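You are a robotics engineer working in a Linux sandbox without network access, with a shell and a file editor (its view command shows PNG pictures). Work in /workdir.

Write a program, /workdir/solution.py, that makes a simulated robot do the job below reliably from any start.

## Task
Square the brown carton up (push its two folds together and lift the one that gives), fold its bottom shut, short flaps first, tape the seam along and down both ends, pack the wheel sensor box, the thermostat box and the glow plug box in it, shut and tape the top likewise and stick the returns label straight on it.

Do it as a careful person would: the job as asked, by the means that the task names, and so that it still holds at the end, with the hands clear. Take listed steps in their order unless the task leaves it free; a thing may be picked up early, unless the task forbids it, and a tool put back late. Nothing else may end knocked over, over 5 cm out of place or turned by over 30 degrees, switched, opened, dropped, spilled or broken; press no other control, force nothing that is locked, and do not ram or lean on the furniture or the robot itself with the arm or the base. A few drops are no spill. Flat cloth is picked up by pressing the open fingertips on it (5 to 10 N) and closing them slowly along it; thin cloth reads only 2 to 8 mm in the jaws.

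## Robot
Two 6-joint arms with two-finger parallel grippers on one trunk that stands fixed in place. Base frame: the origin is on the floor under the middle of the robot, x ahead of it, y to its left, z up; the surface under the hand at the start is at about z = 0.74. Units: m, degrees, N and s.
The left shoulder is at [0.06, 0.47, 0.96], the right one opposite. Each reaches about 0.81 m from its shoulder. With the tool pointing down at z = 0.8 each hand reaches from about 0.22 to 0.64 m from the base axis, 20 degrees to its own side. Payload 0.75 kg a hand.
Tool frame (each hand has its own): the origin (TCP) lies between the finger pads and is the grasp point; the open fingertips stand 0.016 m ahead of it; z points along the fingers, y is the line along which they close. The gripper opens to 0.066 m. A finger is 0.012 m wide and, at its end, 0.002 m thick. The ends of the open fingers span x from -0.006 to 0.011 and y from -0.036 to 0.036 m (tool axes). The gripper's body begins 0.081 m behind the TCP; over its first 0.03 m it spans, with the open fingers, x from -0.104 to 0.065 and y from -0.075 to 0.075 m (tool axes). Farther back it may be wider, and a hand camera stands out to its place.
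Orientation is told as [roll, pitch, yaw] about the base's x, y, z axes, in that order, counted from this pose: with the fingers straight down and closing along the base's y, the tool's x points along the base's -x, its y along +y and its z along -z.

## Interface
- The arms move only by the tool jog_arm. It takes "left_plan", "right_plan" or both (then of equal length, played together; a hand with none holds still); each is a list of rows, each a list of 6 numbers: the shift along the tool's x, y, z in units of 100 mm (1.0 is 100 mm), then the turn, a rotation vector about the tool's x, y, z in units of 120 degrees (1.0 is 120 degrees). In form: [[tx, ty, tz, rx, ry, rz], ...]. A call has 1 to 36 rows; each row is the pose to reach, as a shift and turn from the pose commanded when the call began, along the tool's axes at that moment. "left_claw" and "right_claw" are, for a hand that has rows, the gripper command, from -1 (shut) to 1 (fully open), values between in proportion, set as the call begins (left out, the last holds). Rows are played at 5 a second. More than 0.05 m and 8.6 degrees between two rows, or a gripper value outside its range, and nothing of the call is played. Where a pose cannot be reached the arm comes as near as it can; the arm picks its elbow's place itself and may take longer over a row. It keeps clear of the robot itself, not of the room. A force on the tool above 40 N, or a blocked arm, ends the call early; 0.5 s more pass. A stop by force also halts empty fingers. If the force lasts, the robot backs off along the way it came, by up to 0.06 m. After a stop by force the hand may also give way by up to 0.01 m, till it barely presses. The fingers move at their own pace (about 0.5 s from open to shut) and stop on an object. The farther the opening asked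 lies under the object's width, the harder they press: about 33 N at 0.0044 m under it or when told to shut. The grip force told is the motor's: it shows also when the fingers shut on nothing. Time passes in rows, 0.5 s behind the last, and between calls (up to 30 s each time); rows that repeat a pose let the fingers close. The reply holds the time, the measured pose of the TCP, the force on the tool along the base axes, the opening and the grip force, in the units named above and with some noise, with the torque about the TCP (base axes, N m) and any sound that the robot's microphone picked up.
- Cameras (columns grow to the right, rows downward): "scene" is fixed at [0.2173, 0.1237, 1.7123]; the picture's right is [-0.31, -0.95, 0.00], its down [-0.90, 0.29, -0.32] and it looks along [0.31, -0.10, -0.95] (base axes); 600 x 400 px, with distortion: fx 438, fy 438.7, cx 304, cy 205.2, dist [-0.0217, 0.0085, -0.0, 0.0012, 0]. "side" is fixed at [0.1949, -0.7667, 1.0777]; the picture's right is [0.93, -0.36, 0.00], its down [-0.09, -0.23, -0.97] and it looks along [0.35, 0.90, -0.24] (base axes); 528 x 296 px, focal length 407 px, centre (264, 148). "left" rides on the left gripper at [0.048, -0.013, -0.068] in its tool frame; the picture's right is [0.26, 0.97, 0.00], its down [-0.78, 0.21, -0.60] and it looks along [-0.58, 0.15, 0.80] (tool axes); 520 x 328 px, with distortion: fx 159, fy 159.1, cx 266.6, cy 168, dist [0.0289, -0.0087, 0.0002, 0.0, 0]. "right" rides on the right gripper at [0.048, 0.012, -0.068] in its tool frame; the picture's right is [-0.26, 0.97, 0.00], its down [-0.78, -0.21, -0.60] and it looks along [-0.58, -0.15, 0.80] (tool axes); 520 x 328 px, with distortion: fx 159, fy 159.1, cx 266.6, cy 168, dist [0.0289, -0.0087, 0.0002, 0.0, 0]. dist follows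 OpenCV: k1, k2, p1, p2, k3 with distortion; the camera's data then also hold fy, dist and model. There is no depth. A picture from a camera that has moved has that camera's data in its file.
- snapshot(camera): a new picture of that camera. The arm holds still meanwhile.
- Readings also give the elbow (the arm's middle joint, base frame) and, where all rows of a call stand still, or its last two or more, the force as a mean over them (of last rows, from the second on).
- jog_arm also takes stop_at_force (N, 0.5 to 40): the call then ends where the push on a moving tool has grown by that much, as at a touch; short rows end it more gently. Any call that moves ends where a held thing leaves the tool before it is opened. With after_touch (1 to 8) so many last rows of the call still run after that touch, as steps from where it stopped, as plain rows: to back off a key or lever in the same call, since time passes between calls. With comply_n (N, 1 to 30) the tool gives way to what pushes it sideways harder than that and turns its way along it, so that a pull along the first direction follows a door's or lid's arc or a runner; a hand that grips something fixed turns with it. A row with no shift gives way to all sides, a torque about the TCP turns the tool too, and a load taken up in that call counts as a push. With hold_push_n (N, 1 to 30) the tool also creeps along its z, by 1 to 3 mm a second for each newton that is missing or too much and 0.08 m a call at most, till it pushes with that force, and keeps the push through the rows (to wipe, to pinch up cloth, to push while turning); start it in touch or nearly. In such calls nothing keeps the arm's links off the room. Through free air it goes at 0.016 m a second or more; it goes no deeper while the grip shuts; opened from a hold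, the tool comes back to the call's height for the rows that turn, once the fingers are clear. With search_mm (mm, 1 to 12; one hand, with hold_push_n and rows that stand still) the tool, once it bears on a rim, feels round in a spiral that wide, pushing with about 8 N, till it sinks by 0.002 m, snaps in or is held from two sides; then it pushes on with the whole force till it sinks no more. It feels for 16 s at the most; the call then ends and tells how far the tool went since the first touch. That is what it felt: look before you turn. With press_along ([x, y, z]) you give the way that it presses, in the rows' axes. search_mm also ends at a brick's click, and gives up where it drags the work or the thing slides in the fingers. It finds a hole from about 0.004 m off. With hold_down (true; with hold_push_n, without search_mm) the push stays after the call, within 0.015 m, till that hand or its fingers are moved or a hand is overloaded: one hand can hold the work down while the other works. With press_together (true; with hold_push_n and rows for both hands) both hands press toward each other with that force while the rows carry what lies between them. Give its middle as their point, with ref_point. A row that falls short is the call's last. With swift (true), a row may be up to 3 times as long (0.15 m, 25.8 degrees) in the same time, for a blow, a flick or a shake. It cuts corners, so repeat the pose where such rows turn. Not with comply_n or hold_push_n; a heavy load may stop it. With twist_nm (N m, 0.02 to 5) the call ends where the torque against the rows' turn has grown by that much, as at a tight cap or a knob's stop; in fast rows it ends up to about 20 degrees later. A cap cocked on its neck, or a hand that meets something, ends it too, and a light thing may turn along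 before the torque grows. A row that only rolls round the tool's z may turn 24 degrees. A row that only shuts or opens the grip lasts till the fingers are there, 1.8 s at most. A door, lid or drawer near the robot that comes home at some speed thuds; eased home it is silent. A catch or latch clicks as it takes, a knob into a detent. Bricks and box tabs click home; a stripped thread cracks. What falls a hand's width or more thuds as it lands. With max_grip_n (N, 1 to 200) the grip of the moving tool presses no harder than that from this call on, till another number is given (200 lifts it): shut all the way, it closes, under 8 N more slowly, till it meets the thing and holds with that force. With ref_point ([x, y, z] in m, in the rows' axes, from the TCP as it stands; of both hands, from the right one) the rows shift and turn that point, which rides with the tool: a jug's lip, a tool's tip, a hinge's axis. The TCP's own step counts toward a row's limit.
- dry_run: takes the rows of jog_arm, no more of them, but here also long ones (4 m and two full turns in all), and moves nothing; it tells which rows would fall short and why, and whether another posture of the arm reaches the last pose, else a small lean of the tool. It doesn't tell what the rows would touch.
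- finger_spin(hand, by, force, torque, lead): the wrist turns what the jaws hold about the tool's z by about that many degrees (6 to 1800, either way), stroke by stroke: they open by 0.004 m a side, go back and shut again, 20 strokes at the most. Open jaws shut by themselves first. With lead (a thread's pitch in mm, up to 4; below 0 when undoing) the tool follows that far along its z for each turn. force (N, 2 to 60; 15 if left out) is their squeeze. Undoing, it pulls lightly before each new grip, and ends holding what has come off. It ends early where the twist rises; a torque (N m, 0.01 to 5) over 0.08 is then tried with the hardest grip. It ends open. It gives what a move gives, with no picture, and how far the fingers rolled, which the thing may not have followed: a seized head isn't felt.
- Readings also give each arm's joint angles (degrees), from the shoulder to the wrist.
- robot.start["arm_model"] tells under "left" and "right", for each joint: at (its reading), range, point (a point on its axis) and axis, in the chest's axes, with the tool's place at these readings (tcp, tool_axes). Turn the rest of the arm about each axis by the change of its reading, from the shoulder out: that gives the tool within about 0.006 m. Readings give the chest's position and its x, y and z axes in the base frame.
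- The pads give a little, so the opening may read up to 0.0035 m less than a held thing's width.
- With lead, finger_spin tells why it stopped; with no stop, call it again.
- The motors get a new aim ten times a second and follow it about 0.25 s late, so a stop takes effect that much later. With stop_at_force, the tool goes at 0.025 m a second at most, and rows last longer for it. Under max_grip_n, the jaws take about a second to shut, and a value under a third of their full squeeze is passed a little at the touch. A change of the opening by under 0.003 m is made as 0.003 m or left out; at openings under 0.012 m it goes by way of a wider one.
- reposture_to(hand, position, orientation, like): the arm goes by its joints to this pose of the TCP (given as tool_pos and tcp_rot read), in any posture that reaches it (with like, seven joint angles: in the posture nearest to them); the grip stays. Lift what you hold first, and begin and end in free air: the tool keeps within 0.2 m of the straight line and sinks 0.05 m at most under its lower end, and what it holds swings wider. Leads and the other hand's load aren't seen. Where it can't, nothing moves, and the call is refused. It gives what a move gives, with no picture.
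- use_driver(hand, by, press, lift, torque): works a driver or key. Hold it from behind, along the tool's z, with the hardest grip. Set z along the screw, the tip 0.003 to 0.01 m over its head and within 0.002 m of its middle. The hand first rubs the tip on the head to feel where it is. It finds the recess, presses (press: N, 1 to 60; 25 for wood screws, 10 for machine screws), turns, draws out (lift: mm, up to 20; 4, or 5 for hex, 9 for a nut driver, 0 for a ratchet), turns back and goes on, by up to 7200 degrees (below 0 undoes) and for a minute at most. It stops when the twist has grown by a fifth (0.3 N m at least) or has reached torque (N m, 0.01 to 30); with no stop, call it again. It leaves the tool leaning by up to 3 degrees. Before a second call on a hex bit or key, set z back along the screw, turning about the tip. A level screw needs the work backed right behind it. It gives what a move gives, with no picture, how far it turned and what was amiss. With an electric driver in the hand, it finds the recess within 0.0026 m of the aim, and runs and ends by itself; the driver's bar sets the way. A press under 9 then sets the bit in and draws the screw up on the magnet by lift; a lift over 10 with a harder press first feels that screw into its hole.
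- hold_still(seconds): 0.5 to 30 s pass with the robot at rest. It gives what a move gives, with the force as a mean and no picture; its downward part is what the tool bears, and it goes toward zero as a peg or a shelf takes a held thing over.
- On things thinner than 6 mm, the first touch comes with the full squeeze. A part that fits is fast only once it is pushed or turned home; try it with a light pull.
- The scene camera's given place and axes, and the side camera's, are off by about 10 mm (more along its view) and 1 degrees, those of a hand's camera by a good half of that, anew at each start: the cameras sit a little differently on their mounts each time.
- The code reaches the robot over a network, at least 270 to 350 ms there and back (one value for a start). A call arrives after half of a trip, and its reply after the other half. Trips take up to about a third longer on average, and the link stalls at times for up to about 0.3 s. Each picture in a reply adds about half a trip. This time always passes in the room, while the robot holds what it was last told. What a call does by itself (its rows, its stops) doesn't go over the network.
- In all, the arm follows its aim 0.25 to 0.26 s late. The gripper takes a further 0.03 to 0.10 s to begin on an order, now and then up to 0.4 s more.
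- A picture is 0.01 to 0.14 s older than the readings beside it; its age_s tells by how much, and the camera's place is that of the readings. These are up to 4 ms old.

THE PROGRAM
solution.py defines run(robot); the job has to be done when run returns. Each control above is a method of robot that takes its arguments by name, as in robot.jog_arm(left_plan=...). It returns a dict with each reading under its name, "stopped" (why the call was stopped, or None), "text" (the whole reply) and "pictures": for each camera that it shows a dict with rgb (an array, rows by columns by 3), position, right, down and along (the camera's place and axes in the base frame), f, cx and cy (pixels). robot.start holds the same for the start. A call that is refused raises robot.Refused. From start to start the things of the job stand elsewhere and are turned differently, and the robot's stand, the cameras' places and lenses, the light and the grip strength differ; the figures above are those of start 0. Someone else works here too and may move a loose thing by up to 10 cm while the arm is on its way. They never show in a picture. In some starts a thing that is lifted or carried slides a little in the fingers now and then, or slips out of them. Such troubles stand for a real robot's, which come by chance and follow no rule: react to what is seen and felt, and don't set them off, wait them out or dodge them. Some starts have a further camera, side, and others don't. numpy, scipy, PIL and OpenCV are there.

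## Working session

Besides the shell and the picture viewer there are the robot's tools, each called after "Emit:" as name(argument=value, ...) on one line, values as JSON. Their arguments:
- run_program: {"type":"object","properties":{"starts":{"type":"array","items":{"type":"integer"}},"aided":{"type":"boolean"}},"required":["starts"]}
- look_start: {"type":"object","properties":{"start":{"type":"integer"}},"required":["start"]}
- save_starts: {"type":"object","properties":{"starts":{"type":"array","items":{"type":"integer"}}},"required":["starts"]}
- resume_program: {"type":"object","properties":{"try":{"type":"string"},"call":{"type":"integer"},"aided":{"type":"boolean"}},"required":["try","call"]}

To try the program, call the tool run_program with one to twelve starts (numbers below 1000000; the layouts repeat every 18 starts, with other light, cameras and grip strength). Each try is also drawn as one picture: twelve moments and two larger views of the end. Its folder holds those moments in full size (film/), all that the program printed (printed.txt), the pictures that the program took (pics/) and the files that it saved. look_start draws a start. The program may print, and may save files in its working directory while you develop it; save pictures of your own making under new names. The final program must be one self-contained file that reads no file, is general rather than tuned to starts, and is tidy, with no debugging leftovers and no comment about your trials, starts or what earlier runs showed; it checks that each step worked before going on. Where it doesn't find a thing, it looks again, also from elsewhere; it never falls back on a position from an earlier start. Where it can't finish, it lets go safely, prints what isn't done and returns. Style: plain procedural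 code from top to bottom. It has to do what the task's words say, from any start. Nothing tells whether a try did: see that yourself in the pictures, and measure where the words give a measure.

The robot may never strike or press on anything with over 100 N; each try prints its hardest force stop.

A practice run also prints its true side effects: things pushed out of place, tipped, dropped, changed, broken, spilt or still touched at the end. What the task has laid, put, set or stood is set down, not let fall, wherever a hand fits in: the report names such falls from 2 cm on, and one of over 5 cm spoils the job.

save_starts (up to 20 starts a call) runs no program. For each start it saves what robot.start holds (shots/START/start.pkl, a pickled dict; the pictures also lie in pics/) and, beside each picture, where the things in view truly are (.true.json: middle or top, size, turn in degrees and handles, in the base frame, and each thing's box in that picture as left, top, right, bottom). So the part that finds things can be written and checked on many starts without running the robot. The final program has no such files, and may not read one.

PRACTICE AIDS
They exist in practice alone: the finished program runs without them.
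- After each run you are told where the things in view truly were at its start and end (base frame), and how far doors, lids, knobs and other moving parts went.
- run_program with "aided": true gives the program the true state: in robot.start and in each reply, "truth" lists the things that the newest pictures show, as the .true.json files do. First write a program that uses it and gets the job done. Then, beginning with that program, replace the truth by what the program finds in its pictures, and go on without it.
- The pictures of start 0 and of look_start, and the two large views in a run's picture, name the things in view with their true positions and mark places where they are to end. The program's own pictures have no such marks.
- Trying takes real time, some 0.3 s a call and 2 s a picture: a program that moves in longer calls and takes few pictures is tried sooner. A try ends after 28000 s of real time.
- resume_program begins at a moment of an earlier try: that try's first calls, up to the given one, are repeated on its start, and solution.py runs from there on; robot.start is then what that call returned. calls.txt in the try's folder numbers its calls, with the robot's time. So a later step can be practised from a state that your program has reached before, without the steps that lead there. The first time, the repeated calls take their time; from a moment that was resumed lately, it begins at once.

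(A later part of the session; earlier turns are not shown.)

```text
truly, at the end (base frame, m): brown carton middle [0.498, 0.011, 0.792], turned -53.0 degrees; wheel sensor box middle [0.388, -0.075, 0.765], turned 127.0 degrees; brown carton inside top [0.429, -0.041, 0.748], turned -53.0 degrees; thermostat box middle [0.475, -0.013, 0.765], turned 127.0 degrees; glow plug box middle [0.43, -0.045, 0.761], turned 126.0 degrees; returns label middle [0.398, -0.073, 0.845], turned -144.0 degrees; label feeder middle [0.431, -0.33, 0.777], turned -90.0 degrees; brown carton back wall middle [0.363, -0.098, 0.792], turned to 92.2 degrees (shut 90.0, open 0.0); red tape gun middle [0.613, -0.423, 0.769], turned -96.0 degrees
truly, parts that move: brown carton back bottom flap turns from 90 (shut) to 0 (open) degrees: 0 at the start, 0 to 90.3 on the way, 90 at the end; brown carton back wall turns from 90 (shut) to 0 (open) degrees: 178 at the start, 45.6 to 178 on the way, 92.2 at the end; brown carton front bottom flap turns from 90 (shut) to 0 (open) degrees: 0 at the start, -1 to 90.4 on the way, 90 at the end; brown carton left bottom flap turns from 90 (shut) to 0 (open) degrees: 0 at the start, -0.1 to 153.8 on the way, 89.7 at the end; brown carton left wall turns from 90 (shut) to 0 (open) degrees: 2 at the start, 2 to 134.4 on the way, 87.8 at the end; brown carton back top flap turns from 90 (shut) to 0 (open) degrees: 0 at the start, -2.8 to 90.3 on the way, 90.2 at the end; brown carton right top flap turns from 90 (shut) to 0 (open) degrees: -0 at the start, -0.1 to 147.1 on the way, 89.9 at the end; brown carton front top flap turns from 90 (shut) to 0 (open) degrees: 0 at the start, -0.9 to 90.3 on the way, 90.2 at the end
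Trouble while packing the thermostat box: stopped in row 4 (left hand): the held thing left the tool; the commanded pose is now the measured one.
The carton is packed, taped and labelled.

start 515: the program ran to its end; ended at 1427 s after 524 calls; force stops 0; side effects: none; picture: runs/140_start515/film.png
truly, at the start (base frame, m): brown carton middle [0.383, 0.058, 0.742], turned -67.0 degrees; wheel sensor box middle [0.275, 0.307, 0.758], turned -81.0 degrees; brown carton inside top [0.342, 0.041, 0.828], turned -67.0 degrees; thermostat box middle [0.401, 0.259, 0.76], turned -73.0 degrees; glow plug box middle [0.406, 0.43, 0.754], turned 145.0 degrees; returns label middle [0.31, -0.347, 0.815], turned -80.0 degrees; brown carton back bottom flap middle [0.362, -0.135, 0.752], turned to 0.0 degrees (shut 90.0, open 0.0); brown carton back wall middle [0.449, -0.098, 0.752], turned to 178.0 degrees (shut 90.0, open 0.0); brown carton front bottom flap middle [0.296, 0.022, 0.742], turned to 0.0 degrees (shut 90.0, open 0.0); brown carton right bottom flap middle [0.379, -0.166, 0.745], turned to -0.0 degrees (shut 90.0, open 0.0); brown carton left bottom flap middle [0.286, 0.056, 0.749], turned to 0.0 degrees (shut 90.0, open 0.0); brown carton right wall middle [0.462, -0.131, 0.745], turned to 2.0 degrees (shut 90.0, open 0.0); brown carton left wall middle [0.369, 0.091, 0.749], turned to 2.0 degrees (shut 90.0, open 0.0); brown carton back top flap middle [0.535, -0.062, 0.752], turned to 0.0 degrees (shut 90.0, open 0.0); brown carton front top flap middle [0.469, 0.095, 0.742], turned to 0.0 degrees (shut 90.0, open 0.0); brown carton left top flap middle [0.452, 0.126, 0.749], turned to 0.0 degrees (shut 90.0, open 0.0)
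truly, at the end (base frame, m): brown carton middle [0.499, 0.006, 0.792], turned -50.0 degrees; wheel sensor box middle [0.393, -0.088, 0.765], turned -48.0 degrees; brown carton inside top [0.433, -0.051, 0.748], turned -50.0 degrees; thermostat box middle [0.471, -0.015, 0.765], turned -47.0 degrees; glow plug box middle [0.433, -0.054, 0.761], turned 130.0 degrees; returns label middle [0.401, -0.082, 0.845], turned -139.0 degrees; label feeder middle [0.335, -0.343, 0.777], turned -80.0 degrees; red tape gun middle [0.492, -0.438, 0.769], turned -95.0 degrees; brown carton back wall middle [0.37, -0.112, 0.792], turned to 92.2 degrees (shut 90.0, open 0.0); brown carton back top flap middle [0.403, -0.084, 0.843], turned to 90.2 degrees (shut 90.0, open 0.0)
truly, parts that move: brown carton back bottom flap turns from 90 (shut) to 0 (open) degrees: 0 at the start, 0 to 90.3 on the way, 90 at the end; brown carton back wall turns from 90 (shut) to 0 (open) degrees: 178 at the start, 46.5 to 178 on the way, 92.2 at the end; brown carton front bottom flap turns from 90 (shut) to 0 (open) degrees: 0 at the start, -0.3 to 90.3 on the way, 90 at the end; brown carton right bottom flap turns from 90 (shut) to 0 (open) degrees: -0 at the start, -0.2 to 147.1 on the way, 89.7 at the end; brown carton left bottom flap turns from 90 (shut) to 0 (open) degrees: 0 at the start, -0.3 to 152.8 on the way, 89.7 at the end; brown carton right wall turns from 90 (shut) to 0 (open) degrees: 2 at the start, 2 to 133.5 on the way, 87.8 at the end; brown carton left wall turns from 90 (shut) to 0 (open) degrees: 2 at the start, 2 to 133.5 on the way, 87.8 at the end; brown carton back top flap turns from 90 (shut) to 0 (open) degrees: 0 at the start, -3.6 to 90.3 on the way, 90.2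 at the end
The carton is packed, taped and labelled.

start 516: the program ran to its end; ended at 1396 s after 515 calls; force stops 0; side effects: none; picture: runs/140_start516/film.png
truly, at the start (base frame, m): brown carton middle [0.48, 0.065, 0.742], turned -90.0 degrees; wheel sensor box middle [0.428, 0.38, 0.758], turned -163.0 degrees; brown carton inside top [0.435, 0.065, 0.828], turned -90.0 degrees; thermostat box middle [0.455, 0.254, 0.76], turned 81.0 degrees; glow plug box middle [0.575, 0.259, 0.754], turned -76.0 degrees; returns label middle [0.405, -0.33, 0.815], turned -90.0 degrees; brown carton back bottom flap middle [0.386, -0.105, 0.752], turned to 0.0 degrees (shut 90.0, open 0.0); brown carton front bottom flap middle [0.386, 0.065, 0.742], turned to 0.0 degrees (shut 90.0, open 0.0); brown carton left bottom flap middle [0.39, 0.1, 0.749], turned to 0.0 degrees (shut 90.0, open 0.0); brown carton back wall middle [0.48, -0.105, 0.752], turned to 178.0 degrees (shut 90.0, open 0.0); brown carton left wall middle [0.48, 0.1, 0.749], turned to 2.0 degrees (shut 90.0, open 0.0); brown carton back top flap middle [0.574, -0.105, 0.752], turned to 0.0 degrees (shut 90.0, open 0.0); brown carton right top flap middle [0.57, -0.14, 0.745], turned to -0.0 degrees (shut 90.0, open 0.0); brown carton front top flap middle [0.574, 0.065, 0.742], turned to 0.0 degrees (shut 90.0, open 0.0); brown carton left top flap middle [0.57, 0.1, 0.749], turned to 0.0 degrees (shut 90.0, open 0.0); label feeder middle [0.431, -0.33, 0.777], turned -90.0 degrees
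truly, at the end (base frame, m): brown carton middle [0.502, -0.001, 0.792], turned -50.0 degrees; wheel sensor box middle [0.393, -0.092, 0.765], turned -48.0 degrees; brown carton inside top [0.435, -0.057, 0.748], turned -50.0 degrees; thermostat box middle [0.475, -0.021, 0.765], turned -49.0 degrees; glow plug box middle [0.435, -0.059, 0.761], turned -49.0 degrees; returns label middle [0.406, -0.088, 0.845], turned -141.0 degrees; label feeder middle [0.431, -0.33, 0.777], turned -90.0 degrees; brown carton back wall middle [0.373, -0.117, 0.792], turned to 92.2 degrees (shut 90.0, open 0.0); brown carton back top flap middle [0.406, -0.09, 0.843], turned to 90.2 degrees (shut 90.0, open 0.0)
truly, parts that move: brown carton back bottom flap turns from 90 (shut) to 0 (open) degrees: 0 at the start, 0 to 90.3 on the way, 90 at the end; brown carton front bottom flap turns from 90 (shut) to 0 (open) degrees: 0 at the start, -0.6 to 90.3 on the way, 90 at the end; brown carton left bottom flap turns from 90 (shut) to 0 (open) degrees: 0 at the start, -0.7 to 152.7 on the way, 89.7 at the end; brown carton back wall turns from 90 (shut) to 0 (open) degrees: 178 at the start, 45 to 178 on the way, 92.2 at the end; brown carton left wall turns from 90 (shut) to 0 (open) degrees: 2 at the start, 2 to 135 on the way, 87.8 at the end; brown carton back top flap turns from 90 (shut) to 0 (open) degrees: 0 at the start, -3.3 to 90.3 on the way, 90.2 at the end; brown carton right top flap turns from 90 (shut) to 0 (open) degrees: -0 at the start, -0.5 to 147 on the way, 89.9 at the end; brown carton front top flap turns from 90 (shut) to 0 (open) degrees: 0 at the start, -0.3 to 90.3 on the way, 90.2 at the end
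The carton is packed, taped and labelled.

start 517: the program ran to its end; ended at 1296 s after 495 calls; force stops 0; side effects: none; picture: runs/140_start517/film.png
truly, at the start (base frame, m): brown carton middle [0.48, 0.065, 0.742], turned -90.0 degrees; wheel sensor box middle [0.371, 0.366, 0.758], turned -170.0 degrees; brown carton inside top [0.435, 0.065, 0.828], turned -90.0 degrees; thermostat box middle [0.494, 0.252, 0.76], turned -161.0 degrees; glow plug box middle [0.635, 0.346, 0.754], turned -85.0 degrees; returns label middle [0.405, -0.33, 0.815], turned -90.0 degrees; brown carton back bottom flap middle [0.386, -0.105, 0.752], turned to 0.0 degrees (shut 90.0, open 0.0); brown carton right bottom flap middle [0.39, -0.14, 0.745], turned to -0.0 degrees (shut 90.0, open 0.0); brown carton back wall middle [0.48, -0.105, 0.752], turned to 178.0 degrees (shut 90.0, open 0.0); brown carton front bottom flap middle [0.386, 0.065, 0.742], turned to 0.0 degrees (shut 90.0, open 0.0); brown carton left bottom flap middle [0.39, 0.1, 0.749], turned to 0.0 degrees (shut 90.0, open 0.0); brown carton left wall middle [0.48, 0.1, 0.749], turned to 2.0 degrees (shut 90.0, open 0.0); brown carton back top flap middle [0.574, -0.105, 0.752], turned to 0.0 degrees (shut 90.0, open 0.0); brown carton right top flap middle [0.57, -0.14, 0.745], turned to -0.0 degrees (shut 90.0, open 0.0); brown carton front top flap middle [0.574, 0.065, 0.742], turned to 0.0 degrees (shut 90.0, open 0.0); label feeder middle [0.431, -0.33, 0.777], turned -90.0 degrees
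truly, at the end (base frame, m): brown carton middle [0.508, 0.0, 0.792], turned -50.0 degrees; wheel sensor box middle [0.401, -0.093, 0.765], turned 129.0 degrees; brown carton inside top [0.441, -0.056, 0.748], turned -50.0 degrees; thermostat box middle [0.479, -0.019, 0.765], turned 131.0 degrees; glow plug box middle [0.441, -0.059, 0.761], turned -52.0 degrees; returns label middle [0.409, -0.087, 0.845], turned -141.0 degrees; label feeder middle [0.431, -0.33, 0.777], turned -90.0 degrees; brown carton back wall middle [0.378, -0.116, 0.792], turned to 92.2 degrees (shut 90.0, open 0.0); brown carton back top flap middle [0.411, -0.088, 0.843], turned to 90.2 degrees (shut 90.0, open 0.0)
truly, parts that move: brown carton back bottom flap turns from 90 (shut) to 0 (open) degrees: 0 at the start, 0 to 90.3 on the way, 90 at the end; brown carton right bottom flap turns from 90 (shut) to 0 (open) degrees: -0 at the start, -0.6 to 146.5 on the way, 89.7 at the end; brown carton back wall turns from 90 (shut) to 0 (open) degrees: 178 at the start, 48.4 to 178 on the way, 92.2 at the end; brown carton front bottom flap turns from 90 (shut) to 0 (open) degrees: 0 at the start, 0 to 90.3 on the way, 90 at the end; brown carton left bottom flap turns from 90 (shut) to 0 (open) degrees: 0 at the start, -2.6 to 153.1 on the way, 89.7 at the end; brown carton left wall turns from 90 (shut) to 0 (open) degrees: 2 at the start, 2 to 131.6 on the way, 87.8 at the end; brown carton back top flap turns from 90 (shut) to 0 (open) degrees: 0 at the start, -2.8 to 90.3 on the way, 90.2 at the end; brown carton right top flap turns from 90 (shut) to 0 (open) degrees: -0 at the start, -1.3 to 146.5 on the way, 89.9 at the end
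The carton is packed, taped and labelled.

start 518: the program ran to its end; ended at 1693 s after 636 calls; force stops 0; side effects: none; picture: runs/140_start518/film.png
truly, at the start (base frame, m): brown carton middle [0.471, 0.049, 0.742], turned -95.0 degrees; wheel sensor box middle [0.401, 0.359, 0.758], turned -11.0 degrees; brown carton inside top [0.427, 0.053, 0.828], turned -95.0 degrees; thermostat box middle [0.42, 0.247, 0.76], turned 171.0 degrees; glow plug box middle [0.532, 0.361, 0.754], turned -124.0 degrees; returns label middle [0.415, -0.321, 0.815], turned -92.0 degrees; brown carton back bottom flap middle [0.362, -0.112, 0.752], turned to 0.0 degrees (shut 90.0, open 0.0); brown carton front bottom flap middle [0.378, 0.058, 0.742], turned to 0.0 degrees (shut 90.0, open 0.0); brown carton right bottom flap middle [0.362, -0.147, 0.745], turned to -0.0 degrees (shut 90.0, open 0.0); brown carton left bottom flap middle [0.385, 0.092, 0.749], turned to 0.0 degrees (shut 90.0, open 0.0); brown carton back wall middle [0.455, -0.12, 0.752], turned to 178.0 degrees (shut 90.0, open 0.0); brown carton left wall middle [0.475, 0.084, 0.749], turned to 2.0 degrees (shut 90.0, open 0.0); brown carton back top flap middle [0.549, -0.129, 0.752], turned to 0.0 degrees (shut 90.0, open 0.0); brown carton front top flap middle [0.565, 0.04, 0.742], turned to 0.0 degrees (shut 90.0, open 0.0); brown carton left top flap middle [0.564, 0.075, 0.749], turned to 0.0 degrees (shut 90.0, open 0.0); label feeder middle [0.441, -0.322, 0.777], turned -92.0 degrees
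truly, at the end (base frame, m): brown carton middle [0.503, -0.005, 0.792], turned -51.0 degrees; wheel sensor box middle [0.394, -0.096, 0.765], turned -50.0 degrees; brown carton inside top [0.435, -0.059, 0.748], turned -51.0 degrees; thermostat box middle [0.475, -0.024, 0.765], turned 129.0 degrees; glow plug box middle [0.435, -0.063, 0.761], turned 128.0 degrees; returns label middle [0.403, -0.091, 0.845], turned -142.0 degrees; label feeder middle [0.441, -0.322, 0.777], turned -92.0 degrees; brown carton back wall middle [0.371, -0.118, 0.792], turned to 92.2 degrees (shut 90.0, open 0.0); brown carton back top flap middle [0.405, -0.091, 0.843], turned to 90.2 degrees (shut 90.0, open 0.0)
truly, parts that move: brown carton back bottom flap turns from 90 (shut) to 0 (open) degrees: 0 at the start, -0.1 to 90.3 on the way, 90 at the end; brown carton front bottom flap turns from 90 (shut) to 0 (open) degrees: 0 at the start, -0.8 to 90.3 on the way, 90 at the end; brown carton right bottom flap turns from 90 (shut) to 0 (open) degrees: -0 at the start, -0 to 147.1 on the way, 89.7 at the end; brown carton left bottom flap turns from 90 (shut) to 0 (open) degrees: 0 at the start, 0 to 152.9 on the way, 89.7 at the end; brown carton back wall turns from 90 (shut) to 0 (open) degrees: 178 at the start, 45 to 178 on the way, 92.2 at the end; brown carton left wall turns from 90 (shut) to 0 (open) degrees: 2 at the start, 2 to 135 on the way, 87.8 at the end; brown carton back top flap turns from 90 (shut) to 0 (open) degrees: 0 at the start, -3.1 to 90.3 on the way, 90.2 at the end; brown carton front top flap turns from 90 (shut) to 0 (open) degrees: 0 at the start, 0 to 90.3 on the way, 90.1 at the end
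Trouble while shutting and taping the top: the tape does not lie all along the seam and down both ends.
Trouble while shutting and taping the top: stopped in row 8 (right hand): the held thing left the tool; the commanded pose is now the measured one.
The carton is packed, taped and labelled.

start 519: the program ran to its end; ended at 1386 s after 507 calls; force stops 0; side effects: none; picture: runs/140_start519/film.png
truly, at the start (base frame, m): wheel sensor box middle [0.404, 0.362, 0.758], turned 173.0 degrees; brown carton inside top [0.435, 0.065, 0.828], turned -90.0 degrees; thermostat box middle [0.462, 0.237, 0.76], turned 87.0 degrees; glow plug box middle [0.627, 0.277, 0.754], turned -83.0 degrees; returns label middle [0.405, -0.33, 0.815], turned -90.0 degrees; brown carton back bottom flap middle [0.386, -0.105, 0.752], turned to 0.0 degrees (shut 90.0, open 0.0); brown carton right bottom flap middle [0.39, -0.14, 0.745], turned to -0.0 degrees (shut 90.0, open 0.0); brown carton front bottom flap middle [0.386, 0.065, 0.742], turned to 0.0 degrees (shut 90.0, open 0.0); brown carton back wall middle [0.48, -0.105, 0.752], turned to 178.0 degrees (shut 90.0, open 0.0); brown carton left bottom flap middle [0.39, 0.1, 0.749], turned to 0.0 degrees (shut 90.0, open 0.0); brown carton left wall middle [0.48, 0.1, 0.749], turned to 2.0 degrees (shut 90.0, open 0.0); brown carton back top flap middle [0.574, -0.105, 0.752], turned to 0.0 degrees (shut 90.0, open 0.0); brown carton right top flap middle [0.57, -0.14, 0.745], turned to -0.0 degrees (shut 90.0, open 0.0); brown carton front top flap middle [0.574, 0.065, 0.742], turned to 0.0 degrees (shut 90.0, open 0.0); brown carton left top flap middle [0.57, 0.1, 0.749], turned to 0.0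 degrees (shut 90.0, open 0.0); label feeder middle [0.431, -0.33, 0.777], turned -90.0 degrees
truly, at the end (base frame, m): brown carton middle [0.498, -0.002, 0.792], turned -52.0 degrees; wheel sensor box middle [0.387, -0.092, 0.765], turned 128.0 degrees; brown carton inside top [0.43, -0.055, 0.748], turned -52.0 degrees; thermostat box middle [0.47, -0.019, 0.765], turned -52.0 degrees; glow plug box middle [0.429, -0.058, 0.761], turned -52.0 degrees; returns label middle [0.398, -0.084, 0.845], turned -142.0 degrees; label feeder middle [0.431, -0.33, 0.777], turned -90.0 degrees; brown carton back wall middle [0.365, -0.114, 0.792], turned to 92.2 degrees (shut 90.0, open 0.0); brown carton back top flap middle [0.399, -0.087, 0.843], turned to 90.3 degrees (shut 90.0, open 0.0)
truly, parts that move: brown carton back bottom flap turns from 90 (shut) to 0 (open) degrees: 0 at the start, 0 to 90.3 on the way, 90 at the end; brown carton right bottom flap turns from 90 (shut) to 0 (open) degrees: -0 at the start, -1.2 to 146.5 on the way, 89.7 at the end; brown carton front bottom flap turns from 90 (shut) to 0 (open) degrees: 0 at the start, -0.4 to 90.3 on the way, 90 at the end; brown carton back wall turns from 90 (shut) to 0 (open) degrees: 178 at the start, 46.6 to 178 on the way, 92.2 at the end; brown carton left bottom flap turns from 90 (shut) to 0 (open) degrees: 0 at the start, -1.1 to 153.1 on the way, 89.7 at the end; brown carton left wall turns from 90 (shut) to 0 (open) degrees: 2 at the start, 2 to 133.4 on the way, 87.8 at the end; brown carton back top flap turns from 90 (shut) to 0 (open) degrees: 0 at the start, -3.2 to 90.4 on the way, 90.3 at the end; brown carton right top flap turns from 90 (shut) to 0 (open) degrees: -0 at the start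, -0.9 to 146.2 on the way, 91.7 at the end
The carton is packed, taped and labelled.

start 520: the program ran to its end; ended at 2245 s after 884 calls; force stops 0; side effects: none; picture: runs/140_start520/film.png
truly, at the start (base frame, m): brown carton middle [0.48, 0.065, 0.742], turned -90.0 degrees; wheel sensor box middle [0.377, 0.229, 0.758], turned 0.0 degrees; brown carton inside top [0.435, 0.065, 0.828], turned -90.0 degrees; thermostat box middle [0.437, 0.324, 0.76], turned -152.0 degrees; glow plug box middle [0.59, 0.281, 0.754], turned -174.0 degrees; returns label middle [0.405, -0.33, 0.815], turned -90.0 degrees; brown carton left bottom flap middle [0.39, 0.1, 0.749], turned to 0.0 degrees (shut 90.0, open 0.0); brown carton left wall middle [0.48, 0.1, 0.749], turned to 2.0 degrees (shut 90.0, open 0.0); brown carton back bottom flap middle [0.386, -0.105, 0.752], turned to 0.0 degrees (shut 90.0, open 0.0); brown carton front bottom flap middle [0.386, 0.065, 0.742], turned to 0.0 degrees (shut 90.0, open 0.0); brown carton left top flap middle [0.57, 0.1, 0.749], turned to 0.0 degrees (shut 90.0, open 0.0); brown carton back wall middle [0.48, -0.105, 0.752], turned to 178.0 degrees (shut 90.0, open 0.0); brown carton front top flap middle [0.574, 0.065, 0.742], turned to 0.0 degrees (shut 90.0, open 0.0); label feeder middle [0.431, -0.33, 0.777], turned -90.0 degrees; brown carton back top flap middle [0.574, -0.105, 0.752], turned to 0.0 degrees (shut 90.0, open 0.0); brown carton right top flap middle [0.57, -0.14, 0.745], turned to -0.0 degrees (shut 90.0, open 0.0)
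truly, at the end (base frame, m): brown carton middle [0.495, 0.001, 0.792], turned -50.0 degrees; wheel sensor box middle [0.389, -0.092, 0.765], turned -49.0 degrees; brown carton inside top [0.429, -0.054, 0.748], turned -50.0 degrees; thermostat box middle [0.468, -0.019, 0.765], turned 127.0 degrees; glow plug box middle [0.427, -0.056, 0.761], turned 130.0 degrees; returns label middle [0.397, -0.088, 0.845], turned -140.0 degrees; label feeder middle [0.431, -0.33, 0.777], turned -90.0 degrees; brown carton back wall middle [0.366, -0.115, 0.792], turned to 92.2 degrees (shut 90.0, open 0.0); brown carton back top flap middle [0.399, -0.087, 0.843], turned to 90.2 degrees (shut 90.0, open 0.0)
truly, parts that move: brown carton left bottom flap turns from 90 (shut) to 0 (open) degrees: 0 at the start, -0.4 to 153.1 on the way, 89.7 at the end; brown carton left wall turns from 90 (shut) to 0 (open) degrees: 2 at the start, 2 to 135 on the way, 87.8 at the end; brown carton back bottom flap turns from 90 (shut) to 0 (open) degrees: 0 at the start, -0.9 to 90.3 on the way, 90 at the end; brown carton front bottom flap turns from 90 (shut) to 0 (open) degrees: 0 at the start, -3.4 to 90.3 on the way, 90 at the end; brown carton left top flap turns from 90 (shut) to 0 (open) degrees: 0 at the start, -0.5 to 152.9 on the way, 93.1 at the end; brown carton back wall turns from 90 (shut) to 0 (open) degrees: 178 at the start, 45 to 178 on the way, 92.2 at the end; brown carton front top flap turns from 90 (shut) to 0 (open) degrees: 0 at the start, -1 to 90.3 on the way, 90.2 at the end; brown carton back top flap turns from 90 (shut) to 0 (open) degrees: 0 at the start, -3.3 to 90.3 on the way, 90.2 at the end
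Trouble while shutting and taping the bottom: the tape does not lie all along the seam and down both ends.
Trouble while shutting and taping the bottom: the tape does not lie all along the seam and down both ends.
Trouble while shutting and taping the bottom: the tape does not lie all along the seam and down both ends.
Trouble while shutting and taping the bottom: the tape does not lie all along the seam and down both ends.
The carton is packed, taped and labelled.

start 521: the program ran to its end; ended at 1275 s after 496 calls; force stops 0; side effects: none; picture: runs/140_start521/film.png
truly, at the start (base frame, m): brown carton middle [0.48, 0.065, 0.742], turned -90.0 degrees; wheel sensor box middle [0.37, 0.302, 0.758], turned 10.0 degrees; brown carton inside top [0.435, 0.065, 0.828], turned -90.0 degrees; thermostat box middle [0.47, 0.275, 0.76], turned -96.0 degrees; glow plug box middle [0.594, 0.353, 0.754], turned 111.0 degrees; returns label middle [0.405, -0.33, 0.815], turned -90.0 degrees; brown carton left wall middle [0.48, 0.1, 0.749], turned to 2.0 degrees (shut 90.0, open 0.0); brown carton left bottom flap middle [0.39, 0.1, 0.749], turned to 0.0 degrees (shut 90.0, open 0.0); brown carton back bottom flap middle [0.386, -0.105, 0.752], turned to 0.0 degrees (shut 90.0, open 0.0); brown carton left top flap middle [0.57, 0.1, 0.749], turned to 0.0 degrees (shut 90.0, open 0.0); brown carton right bottom flap middle [0.39, -0.14, 0.745], turned to -0.0 degrees (shut 90.0, open 0.0); brown carton front bottom flap middle [0.386, 0.065, 0.742], turned to 0.0 degrees (shut 90.0, open 0.0); brown carton back wall middle [0.48, -0.105, 0.752], turned to 178.0 degrees (shut 90.0, open 0.0); brown carton front top flap middle [0.574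, 0.065, 0.742], turned to 0.0 degrees (shut 90.0, open 0.0); brown carton back top flap middle [0.574, -0.105, 0.752], turned to 0.0 degrees (shut 90.0, open 0.0); label feeder middle [0.431, -0.33, 0.777], turned -90.0 degrees
truly, at the end (base frame, m): brown carton middle [0.499, 0.007, 0.792], turned -51.0 degrees; wheel sensor box middle [0.391, -0.084, 0.765], turned -50.0 degrees; brown carton inside top [0.432, -0.048, 0.748], turned -51.0 degrees; thermostat box middle [0.477, -0.019, 0.765], turned 128.0 degrees; glow plug box middle [0.434, -0.052, 0.761], turned 129.0 degrees; returns label middle [0.4, -0.079, 0.845], turned -142.0 degrees; label feeder middle [0.431, -0.33, 0.777], turned -90.0 degrees; brown carton back wall middle [0.368, -0.107, 0.792], turned to 91.9 degrees (shut 90.0, open 0.0); red tape gun middle [0.618, -0.426, 0.769], turned -98.0 degrees
truly, parts that move: brown carton left wall turns from 90 (shut) to 0 (open) degrees: 2 at the start, 2 to 135 on the way, 88.1 at the end; brown carton left bottom flap turns from 90 (shut) to 0 (open) degrees: 0 at the start, -0.2 to 152.8 on the way, 89.7 at the end; brown carton back bottom flap turns from 90 (shut) to 0 (open) degrees: 0 at the start, 0 to 90.3 on the way, 90 at the end; brown carton left top flap turns from 90 (shut) to 0 (open) degrees: 0 at the start, 0 to 147.6 on the way, 89.9 at the end; brown carton right bottom flap turns from 90 (shut) to 0 (open) degrees: -0 at the start, -0 to 147.1 on the way, 89.7 at the end; brown carton front bottom flap turns from 90 (shut) to 0 (open) degrees: 0 at the start, -0.1 to 90.3 on the way, 90 at the end; brown carton back wall turns from 90 (shut) to 0 (open) degrees: 178 at the start, 45 to 178 on the way, 91.9 at the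 end; brown carton front top flap turns from 90 (shut) to 0 (open) degrees: 0 at the start, -1.5 to 90.3 on the way, 90.2 at the end
The carton is packed, taped and labelled.

start 522: the program ran to its end; ended at 1447 s after 554 calls; force stops 0; side effects: none; picture: runs/140_start522/film.png
truly, at the start (base frame, m): brown carton middle [0.48, 0.065, 0.742], turned -90.0 degrees; wheel sensor box middle [0.374, 0.247, 0.758], turned -177.0 degrees; brown carton inside top [0.435, 0.065, 0.828], turned -90.0 degrees; thermostat box middle [0.511, 0.342, 0.76], turned -53.0 degrees; glow plug box middle [0.623, 0.282, 0.754], turned 59.0 degrees; returns label middle [0.405, -0.33, 0.815], turned -90.0 degrees; brown carton back bottom flap middle [0.386, -0.105, 0.752], turned to 0.0 degrees (shut 90.0, open 0.0); brown carton left bottom flap middle [0.39, 0.1, 0.749], turned to 0.0 degrees (shut 90.0, open 0.0); brown carton right bottom flap middle [0.39, -0.14, 0.745], turned to -0.0 degrees (shut 90.0, open 0.0); brown carton front bottom flap middle [0.386, 0.065, 0.742], turned to 0.0 degrees (shut 90.0, open 0.0); brown carton left wall middle [0.48, 0.1, 0.749], turned to 2.0 degrees (shut 90.0, open 0.0); brown carton back wall middle [0.48, -0.105, 0.752], turned to 178.0 degrees (shut 90.0, open 0.0); brown carton left top flap middle [0.57, 0.1, 0.749], turned to 0.0 degrees (shut 90.0, open 0.0); brown carton front top flap middle [0.574, 0.065, 0.742], turned to 0.0 degrees (shut 90.0, open 0.0); brown carton back top flap middle [0.574, -0.105, 0.752], turned to 0.0 degrees (shut 90.0, open 0.0); label feeder middle [0.431, -0.33, 0.777], turned -90.0 degrees
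truly, at the end (base frame, m): brown carton middle [0.508, 0.0, 0.792], turned -50.0 degrees; wheel sensor box middle [0.404, -0.094, 0.765], turned 131.0 degrees; brown carton inside top [0.442, -0.056, 0.748], turned -50.0 degrees; thermostat box middle [0.481, -0.02, 0.765], turned -52.0 degrees; glow plug box middle [0.443, -0.059, 0.761], turned -50.0 degrees; returns label middle [0.412, -0.084, 0.845], turned -141.0 degrees; label feeder middle [0.431, -0.33, 0.777], turned -90.0 degrees; brown carton back wall middle [0.379, -0.116, 0.792], turned to 92.2 degrees (shut 90.0, open 0.0); red tape gun middle [0.615, -0.424, 0.769], turned -97.0 degrees; brown carton back top flap middle [0.412, -0.089, 0.843], turned to 90.2 degrees (shut 90.0, open 0.0)
truly, parts that move: brown carton back bottom flap turns from 90 (shut) to 0 (open) degrees: 0 at the start, -0.1 to 90.3 on the way, 90 at the end; brown carton left bottom flap turns from 90 (shut) to 0 (open) degrees: 0 at the start, -1 to 147.9 on the way, 89.7 at the end; brown carton right bottom flap turns from 90 (shut) to 0 (open) degrees: -0 at the start, -0.4 to 147.1 on the way, 89.7 at the end; brown carton front bottom flap turns from 90 (shut) to 0 (open) degrees: 0 at the start, 0 to 90.3 on the way, 90 at the end; brown carton left wall turns from 90 (shut) to 0 (open) degrees: 2 at the start, 2 to 135 on the way, 87.8 at the end; brown carton back wall turns from 90 (shut) to 0 (open) degrees: 178 at the start, 45 to 178 on the way, 92.2 at the end; brown carton left top flap turns from 90 (shut) to 0 (open) degrees: 0 at the start, -0.1 to 152 on the way, 92.5 at the end; brown carton front top flap turns from 90 (shut) to 0 (open) degrees: 0 at the start, -0.2 to 90.3 on the way, 90.3 at the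 end
Trouble while finding the things: the cameras do not agree on where the things are.
The carton is packed, taped and labelled.
```

```bash
cd /workdir && ls && ls dev && cat dev/pm.py && cat dev/build.sh && cat dev/stub.sh && cmp solution.py dev/solution_140.py && wc -l solution.py && ls -d */ | head -30
```

```text
__pycache__
dev
old
pics
runs
shots
solution.py
src
start0
v
__pycache__
boxes.py
build.sh
camfit.py
cl.py
e1.py
e_block.py
e_end.py
e_flaps.py
e_flip.py
e_fork.py
e_gundown.py
e_hold.py
e_label.py
e_label2.py
e_pack.py
e_pin.py
e_roll.py
e_short.py
e_square.py
e_squeeze.py
e_squeeze2.py
e_tape.py
e_top.py
e_turn.py
e_wall.py
e_yaw.py
ed.py
end.py
et.py
et2.py
h.py
ins.py
joff.py
layouts.pkl
lg.sh
lg2.py
lg3.py
lg4.py
lg5.py
lib.py
lih.pkl
lih.py
lih0.pkl
load.py
mk.sh
mock.py
mont.py
pin.py
pm.py
putin.py
r.py
red.py
sh.py
solution_119.py
solution_127.py
solution_131.py
solution_140.py
stub.sh
sv.py
t_carton.py
t_design.py
t_dims.py
t_dry.py
t_find.py
t_kin.py
t_layouts.py
t_leaf.py
t_sag.py
tails.py
tl.py
tq.py
wall2.py
wall3.py
win.py
"""pm.py RUN_startN a b : montage of the pictures taken between calls a and b of a self-contained run -> v/a.png"""
import sys,glob,os,cv2,numpy as np
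d=glob.glob(f'/workdir/runs/{sys.argv[1]}*')[0];a,b=int(sys.argv[2]),int(sys.argv[3]);w=int(sys.argv[4]) if len(sys.argv)>4 else 400
calls=[l.split() for l in open(d+'/calls.txt')]
snaps=[c for c in calls if c[3]=='snapshot']
pics=[f for f in sorted(glob.glob(d+'/pics/*.png')) if not os.path.basename(f).startswith('000')]
print(len(snaps),len(pics))
ims=[]
for c,f in zip(snaps,pics):
    if a<=int(c[0])<=b and (len(sys.argv)<6 or any(x in f for x in sys.argv[5:])):
        im=cv2.resize(cv2.imread(f),(w,w*2//3),interpolation=cv2.INTER_AREA);cv2.putText(im,f'{c[0]} {c[1]} {os.path.basename(f)[:-4]}',(3,14),0,.5,(0,255,255),1);ims.append(im)
n=1600//w
while len(ims)%n: ims.append(ims[0]*0)
cv2.imwrite('/workdir/v/a.png',np.vstack([np.hstack(ims[i:i+n]) for i in range(0,len(ims),n)]))
#!/bin/bash
# concatenate src into solution.py
cd /workdir; python3 - <<'PY'
import glob
open('solution.py','w').write('\n\n\n'.join(open(f).read().strip('\n') for f in sorted(glob.glob('src/*.py')))+'\n')
PY
python3 -m py_compile solution.py && wc -l solution.py
#!/bin/bash
# stub.sh 'body of run'
printf "exec(open('/workdir/dev/r.py').read())\ndef run(robot):\n    global TRIES\n    %s\n" "$1" > /workdir/solution.py
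1983 solution.py
__pycache__/
dev/
old/
pics/
runs/
shots/
src/
start0/
v/
```

```bash
cd /workdir && cat src/6_seal.py
```

```text
# ---------------------------------------------------------------- folding and taping

GUN_GRIP = vec(0.182, 0.033, 0.007), spin(Z, 180)
# How far the roller runs down each end wall: on the top, not onto the bottom's strip, where the tape would tear.
TAIL = 0.047


def at_carton(spot, axes, x=0.0):
    """The tool pose with the fingertips at a spot, all in the carton's level axes."""
    return compose(level_frame(things["carton"].state), tip_at(spot, axes, x))


def fingertips(hand):
    """Where a hand's fingertips are, in the carton's level axes."""
    position, axes = compose(inverse(level_frame(things["carton"].state)), actual(hand))
    return position + axes @ vec(0.006, 0, 0.016)


def beside_flap(hinge, angle, radius, gap):
    """A spot outside a flap that is folded in by an angle."""
    out = unit(hinge * [1, 1, 0])
    return hinge + (Z * cos(angle) - out * sin(angle)) * radius + (out * cos(angle) + Z * sin(angle)) * gap


def fold_short_flaps():
    """Fold both short flaps far in and hold them there, so that they spring back only to level."""
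    def push(hand, angle, gap=0.002):
        spot = beside_flap(vec(0, END * SIDE[hand], SHORT_HINGE), angle, np.interp(angle, (90, 135), (0.06, 0.04)), gap)
        axes = pointing(-90 if hand == "left" else 60, np.interp(angle, (0, 90, 150), (55, 60, 75)))
        return at_carton(spot + X * 0.015 * (hand == "right"), axes, np.interp(angle, (30, 60), (-0.006, 0.006)))

    def plan():
        return {hand: [push(hand, 0, 0.03)] + [push(hand, angle) for angle in range(0, 161, 5)] for hand in SIDE}

    seek("carton")
    to_work()
    move(approach("carton", plan, 0, BOXES))
    call("hold_still", seconds=12)
    move({hand: [push(hand, angle) for angle in range(150, 49, -10)] + [push(hand, 40, 0.06)] for hand in SIDE}, free=True)
    state, flaps = things["carton"].state, upper_flaps()[:2]
    state[flaps] = 93
    scan_flaps(look("carton", SIDE), flaps)
    if state[flaps].min() < 84:
        raise Trouble("a short flap springs up again")


def fold_long_flaps():
    """Fold both long flaps shut, the nearer one ahead, so that the open left hand ends up holding down both."""
    def push(hand, angle, gap=0.0):
        gap += np.interp(angle, (0, 90), (0.002, -0.003))
        if hand == "left":
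            spot = beside_flap(vec(FLANK, 0, LONG_HINGE), angle, 0.063, gap) + vec(-0.024, 0.07, 0)
            return at_carton(spot - X * np.interp(angle, (40, 80), (0, slide)), pointing(-90, 50), 0.006)
        spot = beside_flap(vec(-FLANK, 0, LONG_HINGE), np.interp(angle, (0, 20, 55), (0, 20, 90)),
                           np.interp(angle, (30, 55), (0.063, 0.04)), gap + 0.004)
        return at_carton(spot + Y * 0.07, pointing(0, 45))

    def plan():
        return {hand: [shifted(push(hand, 0, 0.02), Z * 0.05), push(hand, 0, 0.02)]
                + [push(hand, angle) for angle in range(0, 91, 5)] for hand in SIDE}

    state = things["carton"].state
    # An empty carton slides a little before its unbroken creases give.
    slide = 0.012 if state[PITCH] == 180 and state[upper_flaps()[2:]].max() < 20 else 0
    set_jaws(["left"], 0.048)
    set_jaws(["right"], 0)
    move(approach("carton", plan, None))
    state[upper_flaps()] = 90
    move({"left": push("left", 90, -0.007)}, step=0.004)
    move({"right": [push("right", 90, 0.02), push("right", 20, 0.05)]}, step=0.01, free=True)
    look("carton", SIDE)
    across, _, height = fingertips("left")
    if abs(across) > 0.02 or height > LID + 0.009:
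        raise Trouble("the long flaps do not lie shut under the left hand")


def raising_path(gun, lean=0):
    """Postures that grip the lying gun and tip it up on its roller, the wrist bending in the arm's own plane."""
    start, axes = compose(gun, GUN_GRIP)
    across = unit(np.cross(Z, start - shoulder("right")))
    foot = (vec(0, 0, 0.029) - GUN_GRIP[0]) @ GUN_GRIP[1]
    way = []
    for angle in np.linspace(lean, 74, 13):
        turned = spin(across, -angle) @ axes @ spin(Z, min(35, 0.65 * angle))
        position = gun[0] + Z * (0.011 * sin(angle) - 0.029) - turned @ foot
        way.append((position - across * (across @ (position - start)), turned))
    way += [shifted(way[-1], Z * height) for height in (0.01, 0.02, 0.04, 0.06, 0.08, 0.1)]
    return postures_along("right", way, posture_near("right", way[0], vec(0, 30, 70, 0, 80, 0)))


def gun_way(gun, lean=0):
    """The way down to the lying gun's handle, with the hand leaning toward the robot."""
    position, axes = compose(gun, GUN_GRIP)
    axes = spin(gun[1][:, 0], -lean) @ axes
    return [(position - axes[:, 2] * 0.05, axes), (position, axes)]


def take_gun():
    def plan():
        return {"right": roomiest("right", [gun_way(place("gun"), lean) for lean in range(0, 41, 8)], 0.05, ["gun"])}

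    way = approach("gun", plan, 0.05)["right"]
    move({"right": way}, step=0.008)
    path = raising_path(place("gun"), norm(turn_between(way[1][1], gun_way(place("gun"))[1][1])))
    grip(["right"], 200, 0.017, 0.034)
    hold("right", "gun", 3)
    set_pose(things["gun"].state, inverse(GUN_GRIP))
    swing("right", path[:13])
    arm["right"].weight = 5
    swing("right", path[13:])
    settle("right")


def put_gun_back():
    """Lay the gun where it lay, or as near to there as the upright hand reaches."""
    homes = [shifted(things["gun"].home, -X * nearer) for nearer in np.arange(0, 0.15, 0.005)]
    home = max(homes, key=lambda home: room("right", gun_way(home), 0.05) > 0)
    path = raising_path(home)
    travel("right", path[-1])
    swing("right", path[:11:-1])
    arm["right"].weight = 3
    swing("right", path[11::-1])
    unhold("gun")
    set_pose(things["gun"].state, home)
    things["gun"].home = None
    set_jaws(["right"], 0.045)
    move({"right": meant("right", Z * 0.06)}, free=True)
    look("gun", ["right"])


def find_gun():
    """Find the gun anew. If it has slipped from the hand near its place, tip it flat and drag it back by its hub."""
    def guesses(turns):
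        return [on_bench("gun", [*state[:3], *tilt, state[YAW] + turn]) for tilt in ((180, 0), (90, 7), (0, 0)) for turn in turns]

    def stroke():
        here, there = (position + axes @ HUB for position, axes in (place("gun"), home))
        if state[PITCH]:
            return here + Z * ROLL, place("gun")[1][:, 2] * 0.07, 0
        return here + Z * 0.026, there - here, wrap(heading(home[1][:, 0]) - state[YAW])

    state, home = things["gun"].state, things["gun"].home
    seek("gun", home and guesses(range(0, 360, 60)))
    for _ in range(5 if home else 0):
        _, shift, turn = stroke()
        if norm(shift) < 0.02 and abs(turn) < 22:
            things["gun"].home = None
        elif norm(shift) < 0.15:
            drag("gun", "right", 0.01 if state[PITCH] else 0.05, stroke)
            look("gun", ["right"], guesses([0]))


def roller_pose(y, z, facing, pitch, gap=0.0, force=0.0, pry=0.0, skew=0.0):
    """The tool pose that has the gun's roller at a gap from, or pressing on, a spot along the seam or under it.

    facing is the way that the carton faces there, pitch that of the handle, both about the axis across the seam.
    To press on an end wall, the hand twists further by pry, as the handle first levers the jaws apart,
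    and the gun is turned about the vertical by skew, which keeps its side plate off the wall.
    """
    normal, handle = vec(0, sin(facing), cos(facing)), vec(0, cos(pitch), sin(pitch))
    roller = normal * (ROLLER + gap + 0.023 * abs(sin(skew)))
    position, axes = compose((roller, np.c_[handle, np.cross(X, handle), X]), inverse(pose_of(things["gun"].state)))
    give = normal * force * vec(0, 0.0014, 0.001)
    twist = np.cross(roller - position, normal * force) * 5 + X * pry * normal[1]
    spot = compose(level_frame(things["carton"].state), (vec(0, y, LID + z), spin(Z, skew)))
    return compose(spot, (position - give, spin(-twist) @ axes))


def guide_roller(*stops, skew=0, free=False):
    move({"right": [roller_pose(*stop, skew=skew) for stop in stops]}, step=0.006, turn=2.5, free=free)


def start_tape():
    """Press the tape's end on the right wall, harder if need be, till it unwinds. Give the twist that this took."""
    first = np.interp(link.now["right_finger_force"], (22, 33, 43), (17, 8, 4))
    for more in (0, 4, 8):
        guide = partial(guide_roller, skew=-more)
        look_in_hand("gun", ("scene", "left"))
        guide((-WALL, -0.02, -90, 95, 0.02), (-WALL, -TAIL - 0.004, -90, 95, 0.015), (-WALL, -TAIL, -90, 95, 0.009), free=True)
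        link.heard = ""
        guide(*[(-WALL, z, -90, 95, 0, 5, first + more) for z in (-TAIL, 0.03 - TAIL)])
        if "rip" in link.heard:
            return first + more
        guide((-WALL, 0.03 - TAIL, -90, 95, 0.02), free=True)
    raise Trouble("the tape does not take hold")


def end_tape(first):
    """Roll the tape down the left wall, harder if need be, and tip the gun till its blade cuts it.

    The gun is skewed at least so far that the stretched arm can lift it again.
    """
    def bearable(skew):
        pose = roller_pose(WALL, -0.019, 90, 30, 0.004, skew=skew)
        return abs(gravity("right", posture_near("right", pose, arm["right"].q))[1]) < 12.7

    low, least = -TAIL - 0.006 * (things["carton"].state[PITCH] == 180), next(filter(bearable, range(5, 12)), 12)
    guide_roller((WALL, 0, 80, 60, 0.003), (WALL, -0.012, 90, 30, 0.004), skew=least)
    for high, pitch, more in ((-0.019, 30, 0), (-0.026, 27, 4), (-0.033, 24, 8)):
        guide, pry = partial(guide_roller, skew=least + more), first + more
        guide((WALL, high, 90, pitch, 0.004), free=True)
        link.heard = ""
        with suppress(Bump):
            guide((WALL, high, 90, pitch, -0.005), *[(WALL, z, 90, pitch, 0, 6, pry) for z in (high, low)])
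            guide((WALL, low, 90, 34, 0, 5, pry))
        if "rip" in link.heard:
            break
        guide((WALL, low, 90, 30, 0.004), (WALL, high, 90, 30, 0.004))
    for pitch in (43, 50, 57, 64, 71):
        if not link.heard.endswith("snap"):
            with suppress(Bump):
                guide((WALL, low, 90, pitch, 0, 5, pry))
    guide((WALL, low, 90, 60, 0.022), (WALL, 0.04, 90, 63, 0.022), (-0.02, 0.05, 90, 75), free=True)


def draw_tape():
    """Roll tape up the right end, along the seam and down the left end, and cut it there."""
    def steadying_pose(height):
        return at_carton(vec(0.07, 0.06, LID + height), pointing(-152, 48), 0.006)

    begin_way("right", [roller_pose(-WALL, 0.03, -90, 95, 0.03), roller_pose(-WALL, -TAIL, -90, 95, 0.015)])
    look("carton", ["left"])
    pry = start_tape()
    guide_roller((-WALL, 0, -90, 95, 0, 5, pry), (-WALL, 0.004, -80, 92, 0.003), free=True)
    look_in_hand("gun", ("scene", "left"))
    guide_roller((-WALL, 0.003, -75, 92, 0.003), (-WALL, 0, -40, 88, 0.005), (0.012 - WALL, 0, 0, 85, 0.004),
                 (0.014 - WALL, 0, 0, 85, 0, 15), (-0.03, 0, 0, 80, 0, 15))
    move({"left": meant("left", Z * 0.03)}, free=True)
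    move({"left": steadying_pose(0.02)}, jaws=0)
    move({"left": steadying_pose(-0.012)}, step=0.005)
    guide_roller((WALL, 0, 0, 78, 0, 15))
    guide_roller((WALL, 0, 45, 75), (WALL, 0, 60, 70, 0.004), free=True)
    look_in_hand("gun", ["scene"])
    end_tape(0.9 * pry)
    move({"left": meant("left", Z * 0.04)}, free=True)


def tape_share(views, start, end, facing):
    """The share of a line on the carton, given in its level axes, that is redder than the card to its sides."""
    middle, axes = level_frame(things["carton"].state)
    spots = np.linspace(start, end, 20)[:, None] + np.outer([-0.014, -0.01, 0.01, 0.014, -0.039, -0.035, 0.035, 0.039], X)
    points, taped = middle + spots @ axes.T, np.zeros(len(spots), bool)
    for view in views:
        lab = sample(view.lab, project(view, points))
        redness, uncovered = lab[..., 1] / (lab[..., 0] + 16), lab[..., 2] > 6
        card = redness[:, 4:][uncovered[:, 4:]]
        if card.size > 10 and (eye(view)[0] - points[0, 0]) @ axes @ facing > 0.02:
            taped |= (redness * uncovered)[:, :4].mean(axis=1) > np.median(card) + 0.15
    return taped.mean()


def seam_share(views):
    return tape_share(views, (0, 0.01 - WALL, LID), (0, WALL - 0.01, LID), Z)


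def well_taped():
    """Look whether tape lies all along the seam and down both ends."""
    for hand, side in SIDE.items():
        ways = [[at_carton(vec(0, 0.155 * side, 0.05), spin(Y, -lean) @ pointing(-90 * side, dip))]
                for lean, dip in product((0, 10, 20, 30), (80, 65, 95))]
        begin_way(hand, roomiest(hand, ways, 0.066, ()), 0.066, ())
    views = look("carton", SIDE)
    ends = [tape_share(views, (0, s * WALL, LID - 0.008), (0, s * WALL, LID - 0.035), s * Y) for s in (1, -1)]
    return min(seam_share(views), *ends) >= 0.9


def seal():
    """Shut the long flaps of the carton's upper end and tape them."""
    state, flaps = things["carton"].state, upper_flaps()[2:]
    if job.failures:
        clear_away()
        find_gun()
        guesses = np.tile(state, (3, 1))
        guesses[:, flaps] = [0], [52], [90]
        seek("carton", list(guesses))
        views = [snapshot("scene")]
        if seam_share(views) > 0.3:
            state[flaps] = 90
            if not things["gun"].home and well_taped():
                return
        else:
            state[flaps] = 40
            scan_flaps(views, flaps)
        to_work()
    fold_long_flaps()
    take_gun()
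    draw_tape()
    put_gun_back()
    if not well_taped():
        raise Trouble("the tape does not lie all along the seam and down both ends")
```

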